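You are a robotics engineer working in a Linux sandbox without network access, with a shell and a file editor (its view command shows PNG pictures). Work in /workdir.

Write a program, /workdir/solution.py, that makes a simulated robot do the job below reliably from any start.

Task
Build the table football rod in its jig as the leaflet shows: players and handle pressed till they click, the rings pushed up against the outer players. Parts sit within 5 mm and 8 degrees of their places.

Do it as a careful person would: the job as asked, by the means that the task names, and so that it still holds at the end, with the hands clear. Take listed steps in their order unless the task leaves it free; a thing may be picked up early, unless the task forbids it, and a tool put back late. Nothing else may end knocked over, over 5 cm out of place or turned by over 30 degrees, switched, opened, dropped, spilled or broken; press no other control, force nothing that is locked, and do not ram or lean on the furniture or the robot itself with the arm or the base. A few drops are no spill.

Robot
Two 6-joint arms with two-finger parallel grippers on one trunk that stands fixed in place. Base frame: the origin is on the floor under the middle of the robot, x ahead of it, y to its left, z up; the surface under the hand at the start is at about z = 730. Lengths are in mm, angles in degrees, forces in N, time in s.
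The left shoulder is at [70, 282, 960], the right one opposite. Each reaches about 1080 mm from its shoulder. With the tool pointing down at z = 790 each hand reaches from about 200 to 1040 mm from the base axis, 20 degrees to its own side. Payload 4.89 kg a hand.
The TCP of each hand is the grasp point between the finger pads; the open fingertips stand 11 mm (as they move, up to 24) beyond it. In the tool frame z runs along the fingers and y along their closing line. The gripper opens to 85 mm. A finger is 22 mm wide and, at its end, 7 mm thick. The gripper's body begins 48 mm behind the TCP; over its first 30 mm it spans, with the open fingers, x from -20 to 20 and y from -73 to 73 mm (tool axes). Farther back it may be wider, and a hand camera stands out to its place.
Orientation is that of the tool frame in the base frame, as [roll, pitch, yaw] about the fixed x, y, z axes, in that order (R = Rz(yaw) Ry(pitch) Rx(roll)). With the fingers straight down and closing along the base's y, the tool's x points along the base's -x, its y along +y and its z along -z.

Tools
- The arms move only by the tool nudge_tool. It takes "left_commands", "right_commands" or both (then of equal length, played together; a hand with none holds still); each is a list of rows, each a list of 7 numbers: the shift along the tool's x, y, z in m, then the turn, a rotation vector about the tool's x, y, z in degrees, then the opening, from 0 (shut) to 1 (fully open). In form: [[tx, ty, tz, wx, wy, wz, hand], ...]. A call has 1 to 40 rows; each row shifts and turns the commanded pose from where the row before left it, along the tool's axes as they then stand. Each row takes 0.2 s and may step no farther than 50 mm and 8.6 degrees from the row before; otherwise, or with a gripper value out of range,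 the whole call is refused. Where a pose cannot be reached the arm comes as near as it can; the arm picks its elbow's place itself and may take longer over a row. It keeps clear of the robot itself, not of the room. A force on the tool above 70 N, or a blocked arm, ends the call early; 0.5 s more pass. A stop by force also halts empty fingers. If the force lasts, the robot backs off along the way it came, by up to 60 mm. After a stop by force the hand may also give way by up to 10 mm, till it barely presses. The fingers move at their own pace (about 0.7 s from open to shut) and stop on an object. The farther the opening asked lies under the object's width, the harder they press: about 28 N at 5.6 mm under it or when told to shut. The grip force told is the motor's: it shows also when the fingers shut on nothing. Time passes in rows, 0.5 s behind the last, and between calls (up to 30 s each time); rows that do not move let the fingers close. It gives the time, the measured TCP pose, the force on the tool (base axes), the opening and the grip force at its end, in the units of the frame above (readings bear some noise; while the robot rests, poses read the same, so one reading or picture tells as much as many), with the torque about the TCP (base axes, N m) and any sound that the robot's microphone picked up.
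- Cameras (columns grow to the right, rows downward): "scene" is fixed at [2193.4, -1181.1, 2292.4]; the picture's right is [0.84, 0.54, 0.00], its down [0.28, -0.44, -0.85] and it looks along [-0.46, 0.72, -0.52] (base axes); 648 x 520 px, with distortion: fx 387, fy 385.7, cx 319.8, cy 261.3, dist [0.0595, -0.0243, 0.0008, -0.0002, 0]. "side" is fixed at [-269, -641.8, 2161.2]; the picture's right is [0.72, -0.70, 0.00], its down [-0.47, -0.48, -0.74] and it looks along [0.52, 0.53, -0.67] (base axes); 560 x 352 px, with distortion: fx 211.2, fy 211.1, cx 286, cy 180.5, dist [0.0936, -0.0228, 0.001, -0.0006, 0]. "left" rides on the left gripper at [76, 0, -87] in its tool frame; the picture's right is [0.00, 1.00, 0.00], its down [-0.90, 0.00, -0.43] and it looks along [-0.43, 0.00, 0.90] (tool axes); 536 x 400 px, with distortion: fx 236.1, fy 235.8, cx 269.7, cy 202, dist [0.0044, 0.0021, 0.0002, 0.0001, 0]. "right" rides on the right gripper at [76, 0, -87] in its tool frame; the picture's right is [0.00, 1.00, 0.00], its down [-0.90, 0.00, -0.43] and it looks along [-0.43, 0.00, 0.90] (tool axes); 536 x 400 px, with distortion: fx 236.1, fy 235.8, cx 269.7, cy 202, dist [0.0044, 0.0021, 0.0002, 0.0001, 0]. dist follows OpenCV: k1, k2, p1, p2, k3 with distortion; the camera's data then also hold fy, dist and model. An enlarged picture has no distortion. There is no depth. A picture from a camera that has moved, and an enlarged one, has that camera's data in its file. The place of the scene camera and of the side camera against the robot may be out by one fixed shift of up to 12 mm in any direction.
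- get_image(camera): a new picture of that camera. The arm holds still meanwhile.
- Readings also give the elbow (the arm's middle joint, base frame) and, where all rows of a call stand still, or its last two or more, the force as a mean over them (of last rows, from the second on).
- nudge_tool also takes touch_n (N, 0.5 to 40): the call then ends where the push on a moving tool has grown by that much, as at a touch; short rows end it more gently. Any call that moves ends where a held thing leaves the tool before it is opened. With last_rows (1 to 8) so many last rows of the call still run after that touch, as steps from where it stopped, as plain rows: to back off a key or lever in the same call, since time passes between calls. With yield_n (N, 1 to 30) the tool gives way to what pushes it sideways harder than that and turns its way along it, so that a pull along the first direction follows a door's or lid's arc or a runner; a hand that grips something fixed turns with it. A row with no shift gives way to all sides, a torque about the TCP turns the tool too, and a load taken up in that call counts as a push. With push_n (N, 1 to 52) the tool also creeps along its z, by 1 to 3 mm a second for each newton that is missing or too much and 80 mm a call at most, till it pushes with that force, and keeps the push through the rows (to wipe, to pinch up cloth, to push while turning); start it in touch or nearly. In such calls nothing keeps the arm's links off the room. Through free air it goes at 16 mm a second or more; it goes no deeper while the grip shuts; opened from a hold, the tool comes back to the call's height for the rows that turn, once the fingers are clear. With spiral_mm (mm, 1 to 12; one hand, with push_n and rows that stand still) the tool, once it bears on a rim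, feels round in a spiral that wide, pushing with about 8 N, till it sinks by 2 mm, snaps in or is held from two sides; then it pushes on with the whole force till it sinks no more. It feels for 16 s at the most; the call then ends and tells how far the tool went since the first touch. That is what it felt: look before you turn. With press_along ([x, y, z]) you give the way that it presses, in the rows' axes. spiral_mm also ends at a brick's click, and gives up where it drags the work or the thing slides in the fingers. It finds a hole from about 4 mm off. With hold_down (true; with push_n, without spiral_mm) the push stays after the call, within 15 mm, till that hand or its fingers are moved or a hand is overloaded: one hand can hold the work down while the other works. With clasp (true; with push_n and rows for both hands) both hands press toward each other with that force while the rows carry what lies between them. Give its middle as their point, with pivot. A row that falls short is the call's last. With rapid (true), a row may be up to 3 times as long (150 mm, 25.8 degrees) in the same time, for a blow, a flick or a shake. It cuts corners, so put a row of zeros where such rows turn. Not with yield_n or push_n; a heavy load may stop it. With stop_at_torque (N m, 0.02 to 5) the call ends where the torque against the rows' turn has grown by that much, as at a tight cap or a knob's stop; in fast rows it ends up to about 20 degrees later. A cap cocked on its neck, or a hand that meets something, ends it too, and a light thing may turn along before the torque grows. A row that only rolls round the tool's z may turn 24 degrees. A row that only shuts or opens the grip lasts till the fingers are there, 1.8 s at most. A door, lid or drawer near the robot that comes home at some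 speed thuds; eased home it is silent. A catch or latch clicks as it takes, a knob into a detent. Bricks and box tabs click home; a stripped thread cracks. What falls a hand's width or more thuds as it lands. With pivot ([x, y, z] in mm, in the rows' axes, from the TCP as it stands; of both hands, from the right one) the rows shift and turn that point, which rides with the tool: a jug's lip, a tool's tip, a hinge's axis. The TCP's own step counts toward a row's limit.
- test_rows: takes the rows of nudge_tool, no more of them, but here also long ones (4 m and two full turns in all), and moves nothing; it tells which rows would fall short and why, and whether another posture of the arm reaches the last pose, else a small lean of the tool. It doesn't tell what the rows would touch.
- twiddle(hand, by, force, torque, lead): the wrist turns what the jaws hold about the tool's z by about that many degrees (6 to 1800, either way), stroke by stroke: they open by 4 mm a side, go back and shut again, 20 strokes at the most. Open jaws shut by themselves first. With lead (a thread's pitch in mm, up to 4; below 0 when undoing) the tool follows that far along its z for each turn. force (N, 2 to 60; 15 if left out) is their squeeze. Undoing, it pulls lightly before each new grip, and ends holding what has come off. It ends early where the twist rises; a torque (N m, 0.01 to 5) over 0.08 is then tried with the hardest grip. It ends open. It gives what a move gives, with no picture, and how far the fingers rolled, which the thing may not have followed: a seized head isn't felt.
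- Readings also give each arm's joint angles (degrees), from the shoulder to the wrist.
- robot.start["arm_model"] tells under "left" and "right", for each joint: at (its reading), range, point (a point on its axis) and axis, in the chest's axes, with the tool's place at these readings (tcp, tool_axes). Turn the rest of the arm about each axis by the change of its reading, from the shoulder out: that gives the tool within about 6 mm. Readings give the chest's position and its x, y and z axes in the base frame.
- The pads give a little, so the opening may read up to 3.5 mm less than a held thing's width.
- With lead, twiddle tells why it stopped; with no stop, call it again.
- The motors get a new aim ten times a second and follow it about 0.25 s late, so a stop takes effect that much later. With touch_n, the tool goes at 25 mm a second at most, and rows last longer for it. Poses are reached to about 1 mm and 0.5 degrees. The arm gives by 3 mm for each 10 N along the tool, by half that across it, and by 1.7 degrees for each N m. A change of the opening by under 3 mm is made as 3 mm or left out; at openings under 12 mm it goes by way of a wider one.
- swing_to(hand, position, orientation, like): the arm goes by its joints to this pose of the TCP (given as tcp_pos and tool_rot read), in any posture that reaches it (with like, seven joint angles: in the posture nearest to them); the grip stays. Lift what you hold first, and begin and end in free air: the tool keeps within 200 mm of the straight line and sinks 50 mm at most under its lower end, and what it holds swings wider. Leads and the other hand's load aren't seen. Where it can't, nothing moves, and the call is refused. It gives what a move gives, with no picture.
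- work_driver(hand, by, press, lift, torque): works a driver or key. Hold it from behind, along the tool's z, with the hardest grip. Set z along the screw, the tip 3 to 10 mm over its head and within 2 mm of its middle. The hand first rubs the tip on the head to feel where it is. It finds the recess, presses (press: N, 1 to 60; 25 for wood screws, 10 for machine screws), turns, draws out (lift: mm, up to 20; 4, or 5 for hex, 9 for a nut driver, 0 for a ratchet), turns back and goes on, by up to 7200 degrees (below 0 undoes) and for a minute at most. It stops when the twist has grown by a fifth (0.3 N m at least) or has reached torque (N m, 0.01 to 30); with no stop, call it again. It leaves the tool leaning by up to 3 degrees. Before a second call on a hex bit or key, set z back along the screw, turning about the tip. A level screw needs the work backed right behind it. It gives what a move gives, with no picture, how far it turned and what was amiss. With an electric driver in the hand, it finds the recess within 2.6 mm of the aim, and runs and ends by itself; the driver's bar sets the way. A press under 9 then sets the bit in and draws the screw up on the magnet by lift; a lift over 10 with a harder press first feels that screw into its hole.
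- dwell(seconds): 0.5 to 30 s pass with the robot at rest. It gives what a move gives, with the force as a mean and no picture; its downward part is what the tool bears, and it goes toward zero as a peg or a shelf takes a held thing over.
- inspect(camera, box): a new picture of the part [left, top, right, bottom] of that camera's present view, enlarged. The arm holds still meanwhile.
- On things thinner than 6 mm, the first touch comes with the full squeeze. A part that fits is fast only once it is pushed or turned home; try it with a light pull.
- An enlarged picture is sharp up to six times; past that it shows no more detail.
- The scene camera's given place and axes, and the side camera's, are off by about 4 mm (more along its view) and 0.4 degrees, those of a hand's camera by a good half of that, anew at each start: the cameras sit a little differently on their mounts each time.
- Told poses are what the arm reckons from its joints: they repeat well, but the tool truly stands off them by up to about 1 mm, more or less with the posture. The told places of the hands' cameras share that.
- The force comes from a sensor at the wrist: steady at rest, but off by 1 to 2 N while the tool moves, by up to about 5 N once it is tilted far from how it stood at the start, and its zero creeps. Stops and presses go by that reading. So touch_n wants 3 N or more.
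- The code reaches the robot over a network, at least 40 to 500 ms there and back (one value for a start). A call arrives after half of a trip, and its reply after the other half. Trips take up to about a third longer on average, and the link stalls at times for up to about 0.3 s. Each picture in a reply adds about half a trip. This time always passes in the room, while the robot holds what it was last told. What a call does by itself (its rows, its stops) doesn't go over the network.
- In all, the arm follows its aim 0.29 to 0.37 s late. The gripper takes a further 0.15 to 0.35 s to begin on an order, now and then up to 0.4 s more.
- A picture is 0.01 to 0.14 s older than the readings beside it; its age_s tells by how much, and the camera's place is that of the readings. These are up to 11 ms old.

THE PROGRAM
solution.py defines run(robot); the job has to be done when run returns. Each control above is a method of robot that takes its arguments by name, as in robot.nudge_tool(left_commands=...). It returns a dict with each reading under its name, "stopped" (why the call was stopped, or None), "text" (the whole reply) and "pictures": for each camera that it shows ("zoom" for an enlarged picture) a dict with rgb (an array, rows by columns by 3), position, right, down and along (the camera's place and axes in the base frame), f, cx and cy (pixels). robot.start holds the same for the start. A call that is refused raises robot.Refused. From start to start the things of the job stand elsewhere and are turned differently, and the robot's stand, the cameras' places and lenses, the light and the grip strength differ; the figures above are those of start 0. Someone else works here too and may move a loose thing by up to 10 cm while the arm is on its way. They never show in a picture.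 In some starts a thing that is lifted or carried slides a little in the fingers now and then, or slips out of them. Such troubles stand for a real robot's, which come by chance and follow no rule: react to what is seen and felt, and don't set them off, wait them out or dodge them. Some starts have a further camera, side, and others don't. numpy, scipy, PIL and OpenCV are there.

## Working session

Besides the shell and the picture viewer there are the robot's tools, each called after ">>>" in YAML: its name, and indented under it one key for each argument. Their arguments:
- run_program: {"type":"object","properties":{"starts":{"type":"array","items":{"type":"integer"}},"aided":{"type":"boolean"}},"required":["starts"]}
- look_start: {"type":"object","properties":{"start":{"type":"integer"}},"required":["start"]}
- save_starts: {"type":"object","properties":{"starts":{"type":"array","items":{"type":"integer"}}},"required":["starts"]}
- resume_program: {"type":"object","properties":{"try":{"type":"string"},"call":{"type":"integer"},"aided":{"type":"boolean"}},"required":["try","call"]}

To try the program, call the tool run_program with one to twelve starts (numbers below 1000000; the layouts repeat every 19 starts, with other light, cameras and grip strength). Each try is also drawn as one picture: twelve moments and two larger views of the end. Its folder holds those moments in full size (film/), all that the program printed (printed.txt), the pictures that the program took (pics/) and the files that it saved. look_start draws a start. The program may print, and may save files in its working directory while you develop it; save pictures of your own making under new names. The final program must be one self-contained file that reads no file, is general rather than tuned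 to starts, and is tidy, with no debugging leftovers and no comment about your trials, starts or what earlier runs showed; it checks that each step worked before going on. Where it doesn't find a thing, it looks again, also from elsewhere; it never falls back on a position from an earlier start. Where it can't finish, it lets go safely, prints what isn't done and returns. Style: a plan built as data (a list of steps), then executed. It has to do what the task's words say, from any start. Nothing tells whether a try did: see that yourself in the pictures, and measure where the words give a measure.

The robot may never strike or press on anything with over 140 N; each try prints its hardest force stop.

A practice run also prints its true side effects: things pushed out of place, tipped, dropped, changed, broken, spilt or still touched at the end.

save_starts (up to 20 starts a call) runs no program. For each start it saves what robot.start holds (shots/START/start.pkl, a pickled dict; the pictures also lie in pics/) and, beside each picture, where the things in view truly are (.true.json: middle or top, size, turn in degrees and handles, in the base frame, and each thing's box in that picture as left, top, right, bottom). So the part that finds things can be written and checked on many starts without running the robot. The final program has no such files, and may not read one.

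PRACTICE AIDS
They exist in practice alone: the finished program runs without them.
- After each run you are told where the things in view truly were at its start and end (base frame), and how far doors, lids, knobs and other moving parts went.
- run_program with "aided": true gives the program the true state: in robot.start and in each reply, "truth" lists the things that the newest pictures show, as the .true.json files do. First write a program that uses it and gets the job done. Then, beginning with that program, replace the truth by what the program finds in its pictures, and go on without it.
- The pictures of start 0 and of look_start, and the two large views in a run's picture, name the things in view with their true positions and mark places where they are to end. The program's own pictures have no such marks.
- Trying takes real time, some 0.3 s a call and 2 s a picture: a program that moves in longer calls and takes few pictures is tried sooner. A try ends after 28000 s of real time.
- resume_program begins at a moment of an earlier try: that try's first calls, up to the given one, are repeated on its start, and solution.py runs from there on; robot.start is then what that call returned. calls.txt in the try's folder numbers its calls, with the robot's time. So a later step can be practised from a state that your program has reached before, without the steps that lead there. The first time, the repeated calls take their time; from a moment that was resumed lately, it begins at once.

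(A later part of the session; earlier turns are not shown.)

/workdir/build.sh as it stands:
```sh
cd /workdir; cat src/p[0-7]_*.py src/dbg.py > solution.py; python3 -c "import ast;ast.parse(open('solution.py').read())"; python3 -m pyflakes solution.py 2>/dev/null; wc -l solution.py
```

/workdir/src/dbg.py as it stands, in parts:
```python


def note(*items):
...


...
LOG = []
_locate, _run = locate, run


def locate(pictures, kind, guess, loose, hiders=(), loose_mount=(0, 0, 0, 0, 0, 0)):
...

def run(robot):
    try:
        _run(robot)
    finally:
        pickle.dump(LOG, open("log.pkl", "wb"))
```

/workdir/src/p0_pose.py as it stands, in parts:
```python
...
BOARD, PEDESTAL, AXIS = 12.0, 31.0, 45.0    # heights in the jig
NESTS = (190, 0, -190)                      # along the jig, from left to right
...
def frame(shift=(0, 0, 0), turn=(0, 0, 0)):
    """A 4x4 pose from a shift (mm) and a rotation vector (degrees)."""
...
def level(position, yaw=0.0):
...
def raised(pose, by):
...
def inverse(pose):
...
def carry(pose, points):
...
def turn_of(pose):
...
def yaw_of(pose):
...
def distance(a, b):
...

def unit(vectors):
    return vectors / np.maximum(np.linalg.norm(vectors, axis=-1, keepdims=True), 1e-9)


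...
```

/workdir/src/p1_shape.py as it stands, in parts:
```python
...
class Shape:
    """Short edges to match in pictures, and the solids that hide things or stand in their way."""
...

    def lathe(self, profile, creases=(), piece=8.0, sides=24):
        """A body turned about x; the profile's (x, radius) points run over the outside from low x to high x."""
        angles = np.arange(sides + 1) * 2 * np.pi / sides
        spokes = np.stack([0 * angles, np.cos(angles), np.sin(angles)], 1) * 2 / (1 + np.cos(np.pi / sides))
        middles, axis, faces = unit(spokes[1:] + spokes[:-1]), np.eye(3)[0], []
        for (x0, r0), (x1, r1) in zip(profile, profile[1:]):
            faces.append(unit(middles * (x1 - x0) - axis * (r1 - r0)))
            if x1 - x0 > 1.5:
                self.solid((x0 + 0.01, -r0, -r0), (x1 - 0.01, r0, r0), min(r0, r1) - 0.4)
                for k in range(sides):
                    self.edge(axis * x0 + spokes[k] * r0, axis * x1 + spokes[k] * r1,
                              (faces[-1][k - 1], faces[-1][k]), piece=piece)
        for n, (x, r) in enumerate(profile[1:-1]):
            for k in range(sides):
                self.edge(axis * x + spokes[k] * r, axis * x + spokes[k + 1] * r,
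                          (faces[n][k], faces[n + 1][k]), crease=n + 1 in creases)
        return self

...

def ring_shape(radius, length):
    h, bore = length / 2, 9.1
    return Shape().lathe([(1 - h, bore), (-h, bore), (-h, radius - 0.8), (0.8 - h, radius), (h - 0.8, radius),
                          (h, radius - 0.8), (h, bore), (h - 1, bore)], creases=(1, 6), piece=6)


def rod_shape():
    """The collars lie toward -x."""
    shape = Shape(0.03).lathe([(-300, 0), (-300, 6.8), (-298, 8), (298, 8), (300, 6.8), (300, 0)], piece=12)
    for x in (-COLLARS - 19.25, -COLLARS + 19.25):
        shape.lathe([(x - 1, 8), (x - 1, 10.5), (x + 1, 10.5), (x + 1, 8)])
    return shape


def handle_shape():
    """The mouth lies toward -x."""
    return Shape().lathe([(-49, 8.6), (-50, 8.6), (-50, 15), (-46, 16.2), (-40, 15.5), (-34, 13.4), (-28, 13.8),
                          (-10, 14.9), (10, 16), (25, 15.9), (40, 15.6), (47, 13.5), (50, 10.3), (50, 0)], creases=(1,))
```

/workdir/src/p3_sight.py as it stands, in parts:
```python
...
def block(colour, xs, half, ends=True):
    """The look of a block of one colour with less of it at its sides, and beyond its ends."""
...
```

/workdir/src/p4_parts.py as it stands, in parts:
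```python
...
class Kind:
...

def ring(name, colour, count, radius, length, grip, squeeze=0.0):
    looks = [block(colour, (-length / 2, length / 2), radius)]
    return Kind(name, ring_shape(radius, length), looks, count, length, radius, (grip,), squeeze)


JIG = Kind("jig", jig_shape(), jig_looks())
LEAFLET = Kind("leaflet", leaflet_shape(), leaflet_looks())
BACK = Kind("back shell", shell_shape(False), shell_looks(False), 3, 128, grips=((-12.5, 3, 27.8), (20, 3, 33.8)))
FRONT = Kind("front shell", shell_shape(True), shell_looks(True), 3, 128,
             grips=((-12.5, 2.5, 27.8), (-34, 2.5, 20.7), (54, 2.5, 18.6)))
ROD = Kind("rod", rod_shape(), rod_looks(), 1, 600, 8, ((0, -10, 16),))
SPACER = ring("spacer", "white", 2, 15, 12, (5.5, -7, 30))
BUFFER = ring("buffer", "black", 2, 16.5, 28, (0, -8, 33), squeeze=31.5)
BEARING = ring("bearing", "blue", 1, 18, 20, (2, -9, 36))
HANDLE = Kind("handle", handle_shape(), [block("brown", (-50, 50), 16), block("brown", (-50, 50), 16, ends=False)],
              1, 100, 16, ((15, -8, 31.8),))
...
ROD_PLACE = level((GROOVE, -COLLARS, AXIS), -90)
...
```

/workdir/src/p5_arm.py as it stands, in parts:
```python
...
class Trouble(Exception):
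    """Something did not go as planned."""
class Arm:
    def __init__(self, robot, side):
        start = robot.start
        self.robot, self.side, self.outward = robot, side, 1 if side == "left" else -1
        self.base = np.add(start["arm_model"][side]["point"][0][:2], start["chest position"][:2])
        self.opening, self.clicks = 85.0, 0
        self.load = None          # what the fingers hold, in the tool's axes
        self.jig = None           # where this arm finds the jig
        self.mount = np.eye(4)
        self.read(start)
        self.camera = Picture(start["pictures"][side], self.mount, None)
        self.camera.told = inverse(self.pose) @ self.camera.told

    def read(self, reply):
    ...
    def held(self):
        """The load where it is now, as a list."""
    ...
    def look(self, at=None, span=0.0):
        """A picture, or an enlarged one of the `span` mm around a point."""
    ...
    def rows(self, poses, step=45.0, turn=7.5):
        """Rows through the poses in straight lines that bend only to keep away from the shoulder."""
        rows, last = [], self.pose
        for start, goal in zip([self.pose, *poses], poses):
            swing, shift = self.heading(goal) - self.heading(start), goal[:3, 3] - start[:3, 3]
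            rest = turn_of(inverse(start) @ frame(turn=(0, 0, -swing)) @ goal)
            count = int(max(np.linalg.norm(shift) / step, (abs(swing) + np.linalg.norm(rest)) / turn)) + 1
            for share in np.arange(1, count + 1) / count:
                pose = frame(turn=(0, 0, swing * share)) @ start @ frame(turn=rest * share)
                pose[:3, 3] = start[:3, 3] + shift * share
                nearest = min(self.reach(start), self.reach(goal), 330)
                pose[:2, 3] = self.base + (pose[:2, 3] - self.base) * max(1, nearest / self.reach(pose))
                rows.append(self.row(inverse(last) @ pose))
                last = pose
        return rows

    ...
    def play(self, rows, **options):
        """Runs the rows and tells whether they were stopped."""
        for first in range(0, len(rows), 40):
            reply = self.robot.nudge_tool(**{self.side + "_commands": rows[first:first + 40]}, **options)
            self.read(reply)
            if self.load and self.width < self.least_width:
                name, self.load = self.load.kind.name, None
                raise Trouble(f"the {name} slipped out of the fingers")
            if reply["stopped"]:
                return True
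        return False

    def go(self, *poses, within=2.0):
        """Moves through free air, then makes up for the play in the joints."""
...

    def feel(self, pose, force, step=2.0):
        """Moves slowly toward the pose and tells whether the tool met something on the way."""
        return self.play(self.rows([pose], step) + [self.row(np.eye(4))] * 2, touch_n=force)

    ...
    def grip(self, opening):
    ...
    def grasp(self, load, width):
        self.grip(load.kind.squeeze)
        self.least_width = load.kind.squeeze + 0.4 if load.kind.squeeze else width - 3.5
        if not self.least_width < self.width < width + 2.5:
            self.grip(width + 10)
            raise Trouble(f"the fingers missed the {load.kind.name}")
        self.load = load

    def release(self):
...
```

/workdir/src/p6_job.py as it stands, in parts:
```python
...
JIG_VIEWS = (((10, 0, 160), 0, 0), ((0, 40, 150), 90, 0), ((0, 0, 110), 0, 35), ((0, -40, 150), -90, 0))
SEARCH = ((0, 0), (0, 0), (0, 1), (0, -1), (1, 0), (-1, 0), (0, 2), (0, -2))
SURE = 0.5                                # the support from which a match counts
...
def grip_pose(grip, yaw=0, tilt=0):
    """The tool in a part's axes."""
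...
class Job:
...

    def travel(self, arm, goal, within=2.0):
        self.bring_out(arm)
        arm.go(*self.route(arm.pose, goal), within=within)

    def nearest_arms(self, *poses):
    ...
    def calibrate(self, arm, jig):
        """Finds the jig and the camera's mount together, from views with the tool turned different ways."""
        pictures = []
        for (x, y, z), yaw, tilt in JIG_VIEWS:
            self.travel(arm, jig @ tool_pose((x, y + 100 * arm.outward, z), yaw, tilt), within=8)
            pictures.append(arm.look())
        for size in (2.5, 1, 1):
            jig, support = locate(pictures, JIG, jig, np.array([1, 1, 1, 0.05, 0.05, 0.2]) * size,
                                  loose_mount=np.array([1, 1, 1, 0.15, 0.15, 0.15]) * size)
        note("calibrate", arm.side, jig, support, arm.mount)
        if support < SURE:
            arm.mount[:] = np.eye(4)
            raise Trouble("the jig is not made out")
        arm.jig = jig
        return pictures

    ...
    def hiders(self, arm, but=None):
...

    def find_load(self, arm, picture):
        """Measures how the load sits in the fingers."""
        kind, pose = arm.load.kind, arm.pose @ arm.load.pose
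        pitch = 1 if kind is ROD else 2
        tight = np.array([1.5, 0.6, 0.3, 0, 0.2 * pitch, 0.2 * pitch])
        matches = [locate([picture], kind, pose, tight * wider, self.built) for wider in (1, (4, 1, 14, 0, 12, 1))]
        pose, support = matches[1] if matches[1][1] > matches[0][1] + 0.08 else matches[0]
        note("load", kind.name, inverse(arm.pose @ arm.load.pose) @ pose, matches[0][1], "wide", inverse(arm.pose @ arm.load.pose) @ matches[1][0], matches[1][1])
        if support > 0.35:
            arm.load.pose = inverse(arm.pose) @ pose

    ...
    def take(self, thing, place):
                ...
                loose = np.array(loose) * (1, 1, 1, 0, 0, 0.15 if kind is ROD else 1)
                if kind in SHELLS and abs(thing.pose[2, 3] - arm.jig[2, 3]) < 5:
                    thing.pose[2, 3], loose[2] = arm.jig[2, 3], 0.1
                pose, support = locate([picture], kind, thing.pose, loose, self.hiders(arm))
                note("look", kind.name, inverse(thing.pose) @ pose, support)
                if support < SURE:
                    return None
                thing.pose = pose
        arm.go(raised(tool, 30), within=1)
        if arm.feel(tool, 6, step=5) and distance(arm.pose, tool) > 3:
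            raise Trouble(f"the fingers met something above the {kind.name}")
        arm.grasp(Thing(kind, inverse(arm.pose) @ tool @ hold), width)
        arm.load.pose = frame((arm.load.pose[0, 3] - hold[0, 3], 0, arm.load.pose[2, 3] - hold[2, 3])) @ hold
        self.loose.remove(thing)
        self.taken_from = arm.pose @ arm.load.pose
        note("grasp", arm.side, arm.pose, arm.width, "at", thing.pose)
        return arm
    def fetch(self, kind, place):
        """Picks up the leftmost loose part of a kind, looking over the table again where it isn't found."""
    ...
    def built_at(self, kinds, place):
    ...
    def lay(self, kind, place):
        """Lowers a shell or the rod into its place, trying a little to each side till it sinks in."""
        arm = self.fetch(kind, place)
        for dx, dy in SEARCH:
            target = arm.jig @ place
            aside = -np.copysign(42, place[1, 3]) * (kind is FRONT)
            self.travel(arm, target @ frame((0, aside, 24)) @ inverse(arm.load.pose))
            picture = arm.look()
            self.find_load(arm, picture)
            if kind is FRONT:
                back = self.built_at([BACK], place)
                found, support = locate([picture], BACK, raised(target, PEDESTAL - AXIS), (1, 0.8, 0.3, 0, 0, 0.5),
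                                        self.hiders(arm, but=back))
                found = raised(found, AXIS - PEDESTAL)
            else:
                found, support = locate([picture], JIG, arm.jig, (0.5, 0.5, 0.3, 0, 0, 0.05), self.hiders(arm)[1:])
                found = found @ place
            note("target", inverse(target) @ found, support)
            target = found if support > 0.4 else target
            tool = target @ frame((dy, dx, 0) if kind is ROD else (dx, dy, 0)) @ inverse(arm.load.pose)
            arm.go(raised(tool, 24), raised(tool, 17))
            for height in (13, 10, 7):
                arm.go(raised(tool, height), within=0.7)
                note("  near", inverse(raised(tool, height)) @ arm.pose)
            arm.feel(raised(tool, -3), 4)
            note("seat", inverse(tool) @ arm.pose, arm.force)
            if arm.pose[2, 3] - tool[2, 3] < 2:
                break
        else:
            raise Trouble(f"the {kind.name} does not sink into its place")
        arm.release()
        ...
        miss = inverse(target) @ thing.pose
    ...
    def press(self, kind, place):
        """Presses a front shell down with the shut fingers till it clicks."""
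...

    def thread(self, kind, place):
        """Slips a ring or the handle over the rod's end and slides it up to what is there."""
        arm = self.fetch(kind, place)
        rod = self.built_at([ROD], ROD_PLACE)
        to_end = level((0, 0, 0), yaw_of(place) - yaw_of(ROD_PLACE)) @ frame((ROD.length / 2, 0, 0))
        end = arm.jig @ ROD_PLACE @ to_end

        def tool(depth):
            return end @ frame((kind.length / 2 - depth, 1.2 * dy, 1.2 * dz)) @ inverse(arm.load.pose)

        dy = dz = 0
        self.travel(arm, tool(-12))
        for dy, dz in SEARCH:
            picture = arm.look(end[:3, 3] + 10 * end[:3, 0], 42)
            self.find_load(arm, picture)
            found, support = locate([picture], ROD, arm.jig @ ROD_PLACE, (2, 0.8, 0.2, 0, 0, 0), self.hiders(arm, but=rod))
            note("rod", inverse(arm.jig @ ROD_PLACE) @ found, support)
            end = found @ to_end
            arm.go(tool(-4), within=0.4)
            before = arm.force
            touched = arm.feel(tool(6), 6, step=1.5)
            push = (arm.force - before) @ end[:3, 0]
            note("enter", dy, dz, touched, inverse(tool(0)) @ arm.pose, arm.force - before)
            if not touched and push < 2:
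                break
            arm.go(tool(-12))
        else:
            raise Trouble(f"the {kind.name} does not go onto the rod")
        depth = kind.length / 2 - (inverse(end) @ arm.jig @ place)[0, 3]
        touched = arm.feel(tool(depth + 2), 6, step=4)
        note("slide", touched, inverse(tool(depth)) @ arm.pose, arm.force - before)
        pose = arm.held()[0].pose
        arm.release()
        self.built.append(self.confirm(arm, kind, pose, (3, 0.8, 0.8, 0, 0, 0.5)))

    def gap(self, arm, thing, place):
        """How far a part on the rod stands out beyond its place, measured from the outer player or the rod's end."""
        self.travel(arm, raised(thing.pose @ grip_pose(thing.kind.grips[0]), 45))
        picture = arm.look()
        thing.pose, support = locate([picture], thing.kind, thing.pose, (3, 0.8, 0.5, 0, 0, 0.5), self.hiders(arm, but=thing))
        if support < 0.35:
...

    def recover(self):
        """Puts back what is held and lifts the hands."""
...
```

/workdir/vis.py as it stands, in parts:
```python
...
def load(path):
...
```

View /workdir/v/a.png

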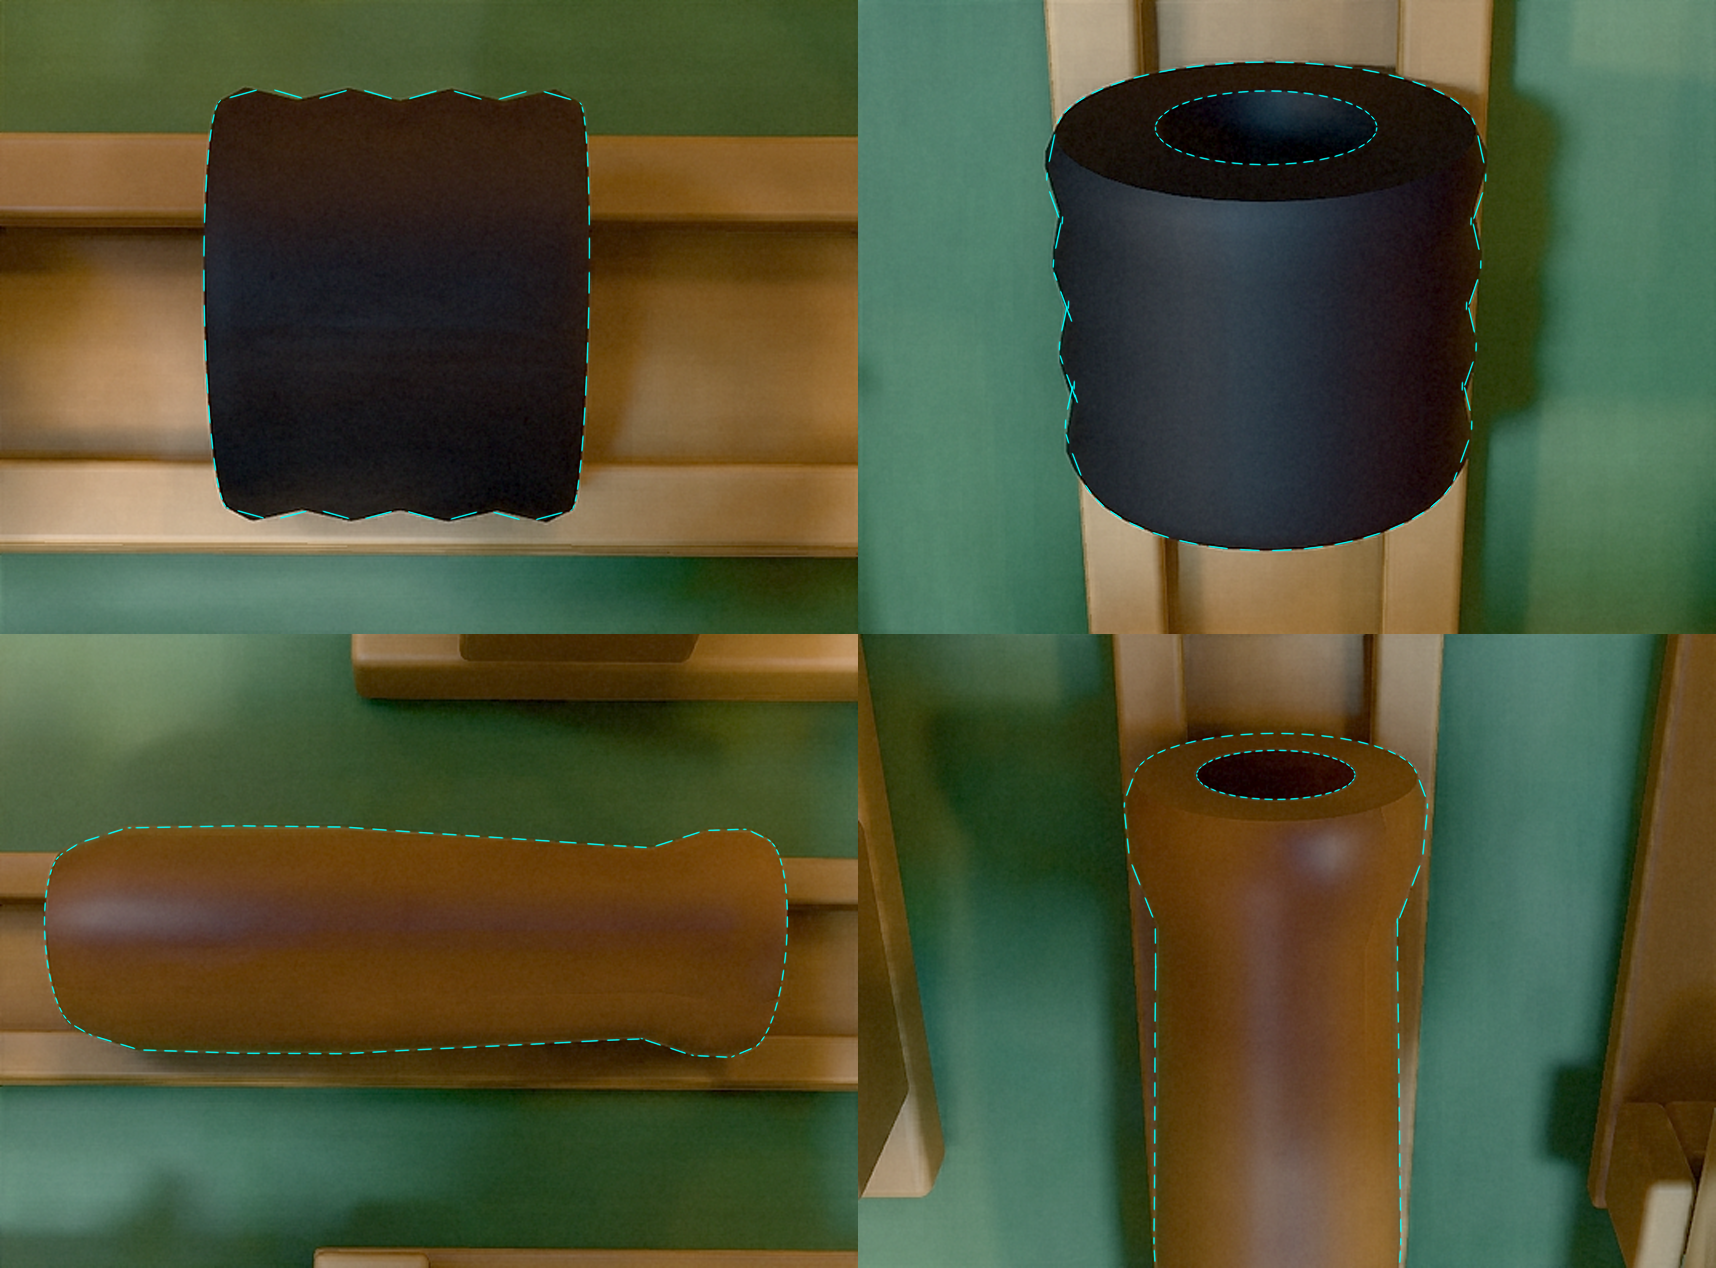

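```bash
cd /workdir && python3 - <<'EOF'
s=open('src/p1_shape.py').read()
s=s.replace("piece=8.0, sides=24):","piece=8.0, sides=36):")
a=s.index('def ring_shape'); b=s.index('def rod_shape')
s=s[:a]+'''def ring_shape(bore, profile):
    first, last = profile[0][0], profile[-1][0]
    return Shape().lathe([(first + 1, bore), (first, bore), *profile, (last, bore), (last - 1, bore)],
                         creases=(1, len(profile) + 2), piece=5)


def bevelled(radius, half):
    return [(-half, radius - 0.75), (0.75 - half, radius), (half - 0.75, radius), (half, radius - 0.75)]


'''+s[b:]
a=s.index('    return Shape().lathe([(-49, 8.6)')
s=s[:a]+'''    return Shape().lathe([(-49, 8.4), (-49.9, 8.4), (-49.9, 15), (-47, 16.2), (-41.6, 16.05), (-34, 13.6), (10, 16.15),
                          (25, 16.2), (40.5, 15.8), (47.4, 13.8), (49.9, 12.3), (49.9, 0)], creases=(1,), piece=6)


'''
open('src/p1_shape.py','w').write(s)

s=open('src/p4_parts.py').read()
a=s.index('def ring('); b=s.index('JIG = Kind')
s=s[:a]+'''def ring(name, colour, count, bore, profile, grip, squeeze=0.0):
    half, radius = np.max(profile, axis=0)
    return Kind(name, ring_shape(bore, profile), [block(colour, (-half, half), radius)], count, 2 * half, radius,
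                (grip,), squeeze)


'''+s[b:]
a=s.index('SPACER = ring'); b=s.index('HANDLE = Kind')
s=s[:a]+'''SPACER = ring("spacer", "white", 2, 9.2, bevelled(15.07, 6.06), (5.5, -7, 30))
BUFFER = ring("buffer", "black", 2, 8.5, [(3.5 * k - 14, 16 + k % 2) for k in range(9)], (0, -8, 33.5), squeeze=31.5)
BEARING = ring("bearing", "blue", 1, 9.2, bevelled(18.05, 10.06), (2, -9, 36))
'''+s[b:]
s=s.replace("(-12.5, 3, 27.8)","(-15, 3, 27.9)").replace("(-12.5, 2.5, 27.8)","(-15, 2.5, 27.9)").replace("(20, 3, 33.8)","(20, 3, 33.9)")
open('src/p4_parts.py','w').write(s)

s=open('src/p5_arm.py').read()
s=s.replace('''        self.read(start)
        self.camera''','''        self.read(start)
        self.aim = self.pose      # where the tool stands but for the chance error of each move
        self.camera''')
s=s.replace('''        self.load = None          # what the fingers hold, in the tool's axes
''','''        self.load = None          # what the fingers hold, in the tool's axes
        self.least_width = 0.0    # under this the load is gone
''')
s=s.replace('''        rows, last = [], self.pose
        for start, goal in zip([self.pose, *poses], poses):''','''        rows, last = [], self.aim
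        for start, goal in zip([self.aim, *poses], poses):''')
s=s.replace('''            self.read(reply)
            if self.load''','''            self.read(reply)
            for row in rows[first:first + 40]:
                self.aim = self.aim @ frame(np.multiply(row[:3], 1000), row[3:6])
            miss = inverse(self.aim) @ self.pose
            trust = 1 if reply["stopped"] or not slight(miss, 1.3) else 0.35
            self.aim = self.aim @ frame(miss[:3, 3] * trust, turn_of(miss) * trust)
            if self.load''')
a=s.index('    def go('); b=s.index('    def feel(')
s=s[:a]+'''    def go(self, *poses, within=1.3):
        """Moves through free air, then makes up for what is left over."""
        for _ in range(3):
            if self.play(self.rows(poses)):
                raise Trouble(f"the {self.side} arm was stopped on its way")
            poses = poses[-1:]
            if slight(inverse(self.pose) @ poses[0], within):
                return
        if distance(self.pose, poses[0]) > within + 2:
            raise Trouble(f"the {self.side} arm falls short")

'''+s[b:]
s=s.replace('''            self.grip(width + 10)
            raise Trouble(f"the fingers missed''','''            note("width", self.width)
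            self.grip(width + 10)
            raise Trouble(f"the fingers missed''')
open('src/p5_arm.py','w').write(s)

s=open('src/p0_pose.py').read()
s=s.replace('''def unit(''','''def slight(change, size):
    """Whether a change of pose is under so many mm and degrees."""
    return max(np.linalg.norm(change[:3, 3]), np.linalg.norm(turn_of(change))) < size


def unit(''')
open('src/p0_pose.py','w').write(s)

s=open('src/p6_job.py').read()
s=s.replace("def travel(self, arm, goal, within=2.0):","def travel(self, arm, goal, within=1.3):")
s=s.replace('''        for size in (2.5, 1, 1):
            jig, support = locate(pictures, JIG, jig, np.array([1, 1, 1, 0.05, 0.05, 0.2]) * size,
                                  loose_mount=np.array([1, 1, 1, 0.15, 0.15, 0.15]) * size)
''','''        jig, _ = locate(pictures, JIG, jig, (2.5, 2.5, 2.5, 0.1, 0.1, 0.5), loose_mount=(2.5, 2.5, 2.5, 0.4, 0.4, 0.4))
        board = jig @ frame((0, 95 * arm.outward, 0)) @ grip_pose((15, BOARD, 0))
        arm.opening = 0
        self.travel(arm, raised(board, 14))
        if not arm.feel(raised(board, -6), 4):
            raise Trouble("the jig is not to be felt")
        note("felt", arm.pose[2, 3] - board[2, 3])
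        jig = raised(jig, arm.pose[2, 3] - board[2, 3])
        for _ in range(2):
            jig, support = locate(pictures, JIG, jig, (1, 1, 0, 0.05, 0.05, 0.2), loose_mount=(1, 1, 1, 0.15, 0.15, 0.15))
''')
s=s.replace('''    def find_load(self, arm, picture):''','''    def find_load(self, arm, pictures):''')
s=s.replace("matches = [locate([picture], kind, pose, tight * wider","matches = [locate(pictures, kind, pose, tight * wider")
s=s.replace("tight = np.array([1.5, 0.6, 0.3, 0, 0.2 * pitch, 0.2 * pitch])","tight = np.array([1.5, 0.6, 0.5 if kind.radius else 0.3, 0, 0.2 * pitch, 0.2 * pitch])")
s=s.replace('''            picture = arm.look()
            self.find_load(arm, picture)
            if kind is FRONT:
                back = self.built_at([BACK], place)
                found, support = locate([picture],''','''            pictures = [arm.look(), arm.look(carry(target, (-15, aside / 2, 10)), 80)]
            self.find_load(arm, pictures)
            if kind is FRONT:
                back = self.built_at([BACK], place)
                found, support = locate(pictures,''')
s=s.replace("found, support = locate([picture], JIG, arm.jig, (0.5, 0.5, 0.3, 0, 0, 0.05)","found, support = locate(pictures, JIG, arm.jig, (0.5, 0.5, 0.2, 0, 0, 0.05)")
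s=s.replace('''            arm.go(raised(tool, 24), raised(tool, 17))
            for height in (13, 10, 7):
                arm.go(raised(tool, height), within=0.7)
                note("  near", inverse(raised(tool, height)) @ arm.pose)
''','''            arm.go(raised(tool, 24), raised(tool, 16))
            note("  near", inverse(raised(tool, 16)) @ arm.pose)
            arm.go(raised(tool, 9))
            note("  near", inverse(raised(tool, 9)) @ arm.pose)
''')
s=s.replace("arm.go(raised(tool, 30), within=1)","arm.go(raised(tool, 30))")
a=s.index('    def thread('); b=s.index('    def recover(')
s=s[:a]+'''    def thread(self, kind, place):
        """Slips a ring or the handle over the rod's end and slides it up to what is there."""
        arm = self.fetch(kind, place)
        rod = self.built_at([ROD], ROD_PLACE)
        to_end = level((0, 0, 0), yaw_of(place) - yaw_of(ROD_PLACE)) @ frame((ROD.length / 2 + kind.length / 2, 0, 0))
        entry = arm.jig @ ROD_PLACE @ to_end

        def tool(depth, dy=0, dz=0):
            return entry @ frame((-depth, dy, dz)) @ inverse(arm.load.pose)

        def close_look():
            picture = arm.look(carry(entry, (5 - kind.length / 2 * (kind is not HANDLE) - 35 * (kind is HANDLE), 0, 0)), 48)
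            self.find_load(arm, [picture])
            return picture

        self.travel(arm, tool(-12))
        for dy, dz in SEARCH:
            found, support = locate([close_look()], ROD, arm.jig @ ROD_PLACE, (2, 0.8, 0.2, 0, 0, 0), self.hiders(arm, but=rod))
            note("rod", inverse(arm.jig @ ROD_PLACE) @ found, support)
            entry = found @ to_end
            arm.go(tool(-4, dy, dz))
            before = arm.force
            touched = arm.feel(tool(12, dy, dz), 6, step=2)
            note("enter", dy, dz, touched, inverse(tool(0)) @ arm.pose, arm.force - before)
            if kind.squeeze:
                close_look()
            depth = -(inverse(entry) @ arm.held()[0].pose)[0, 3]
            if depth > 7:
                break
            arm.go(frame(entry[:3, 0] * (depth + 12)) @ arm.aim)
        else:
            raise Trouble(f"the {kind.name} does not go onto the rod")
        thing, hold, arm.load = arm.held()[0], arm.load.pose, None
        self.built.append(thing)
        home = frame(entry[:3, 0] * ((inverse(thing.pose) @ arm.jig @ place)[0, 3] - 2)) @ arm.aim
        for _ in range(3):
            touched = arm.feel(home, 6, step=4)
            note("slide", touched, inverse(home) @ arm.pose, arm.force - before)
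            if distance(arm.pose, home) < 5:
                break
        thing.pose = arm.pose @ hold
        arm.release()
        self.gap(arm, thing, place)

    def gap(self, arm, thing, place):
        """How far a part on the rod stands out beyond its place, reckoned from the outer player."""
        kind, nest = thing.kind, level((0, np.copysign(NESTS[0], place[1, 3]), AXIS))
        self.travel(arm, raised(thing.pose @ grip_pose(kind.grips[0]), 45))
        picture = arm.look()
        pose, support = locate([picture], kind, thing.pose, (4, 0.8, 0.5, 0, 0, 0.5), self.hiders(arm, but=thing))
        if support < 0.35:
            raise Trouble(f"the {kind.name} is not made out on the rod")
        thing.pose = pose
        player, sure = locate([picture], FRONT, arm.jig @ nest, (1, 1, 0.3, 0, 0, 0.5),
                              self.hiders(arm, but=self.built_at([FRONT], nest)))
        jig = frame(player[:3, 3] - (arm.jig @ nest)[:3, 3]) @ arm.jig if sure > SURE else arm.jig
        note("gap", kind.name, inverse(jig @ place) @ pose, support, sure)
        return (inverse(jig @ place) @ pose)[0, 3]

    def push_up(self, kind, place):
        """Pushes the outermost ring till the rings lie against the player, or the handle till it clicks."""
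        thing = self.built_at([kind], place)
        arm = self.nearest_arms(thing.pose)[0]
        behind = {BUFFER: (30, -6, 19), HANDLE: (66, -6, 0)}.get(kind)
        arm.opening = behind[2] if behind else kind.grips[0][2] + 10
        gap = self.gap(arm, thing, place)
        if gap < 1.2 and kind is not HANDLE:
            return
        axis = arm.jig @ place @ frame(((inverse(arm.jig @ place) @ thing.pose) @ (0, 0, 0, 1))[:3])
        tool, inward = axis @ grip_pose(behind or kind.grips[0]), -axis[:3, 0]
        arm.go(raised(tool, 40))
        if arm.feel(tool, 6, step=5) and distance(arm.pose, tool) > 3:
            raise Trouble(f"the fingers met something above the {kind.name}")
        if not behind:
            arm.grip(0)
        arm.feel(frame(inward * (gap + (8 if behind else 3))) @ tool, 6)
        note("pushed", inverse(tool) @ arm.pose)
        clicked = kind is HANDLE and arm.press(inward)
        note("pressed", inverse(tool) @ arm.pose)
        thing.pose = frame(inward * gap) @ thing.pose
        if behind:
            arm.go(frame(-3 * inward) @ arm.aim)
        else:
            arm.release()
        if kind is HANDLE and not clicked:
            raise Trouble("the handle did not click")
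        if abs(self.gap(arm, thing, place)) > (4 if kind is HANDLE else 2):
            raise Trouble(f"the {kind.name} is not yet home")

'''+s[b:]
s=s.replace("SEARCH = ((0, 0), (0, 0), (0, 1), (0, -1), (1, 0), (-1, 0), (0, 2), (0, -2))","SEARCH = ((0, 0), (0, 0), (1, 0), (-1, 0), (0, 1), (0, -1), (1, 1), (-1, -1), (-1, 1), (1, -1), (0, 2), (0, -2))")
open('src/p6_job.py','w').write(s)

s=open('src/dbg.py').read()
a=s.index('def run(robot)')
s=s[:a]+'''class Spy:
    def __init__(self, robot):
        self._r, self.start, self.Refused, self.known, self.n = robot, robot.start, robot.Refused, [], 0
        self.see(robot.start, True)

    def see(self, reply, quiet=False):
        for t in reply.get("truth") or []:
            c = np.array(t["centre"])
            if not any(n == t["name"] and np.abs(c - k).max() < 3 for n, k in self.known):
                self.known.append((t["name"], c))
                if not quiet and "nozzle" not in t["name"]:
                    print("      TRUE", t["name"], t["centre"], t["yaw"], t["tilt"], t["foot_top_z"])

    def __getattr__(self, name):
        def call(**k):
            self.n += 1
            reply = getattr(self._r, name)(**k)
            if name in ("get_image", "inspect"):
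                self.see(reply)
            elif name == "nudge_tool":
                text = reply["text"]
                if (reply["stopped"] and "touch_n" not in k) or "heard" in text or (reply["stopped"] and "touch" not in str(reply["stopped"])):
                    print("      CALL", self.n, reply.get("clock"), reply["stopped"], text[text.find("heard"):][:40].split("\\n")[0] if "heard" in text else "")
            return reply
        return call


def run(robot):
    try:
        _run(Spy(robot))
    finally:
        pickle.dump(LOG, open("log.pkl", "wb"))
'''
open('src/dbg.py','w').write(s)
EOF
bash build.sh
```

```text
1252 solution.py
```

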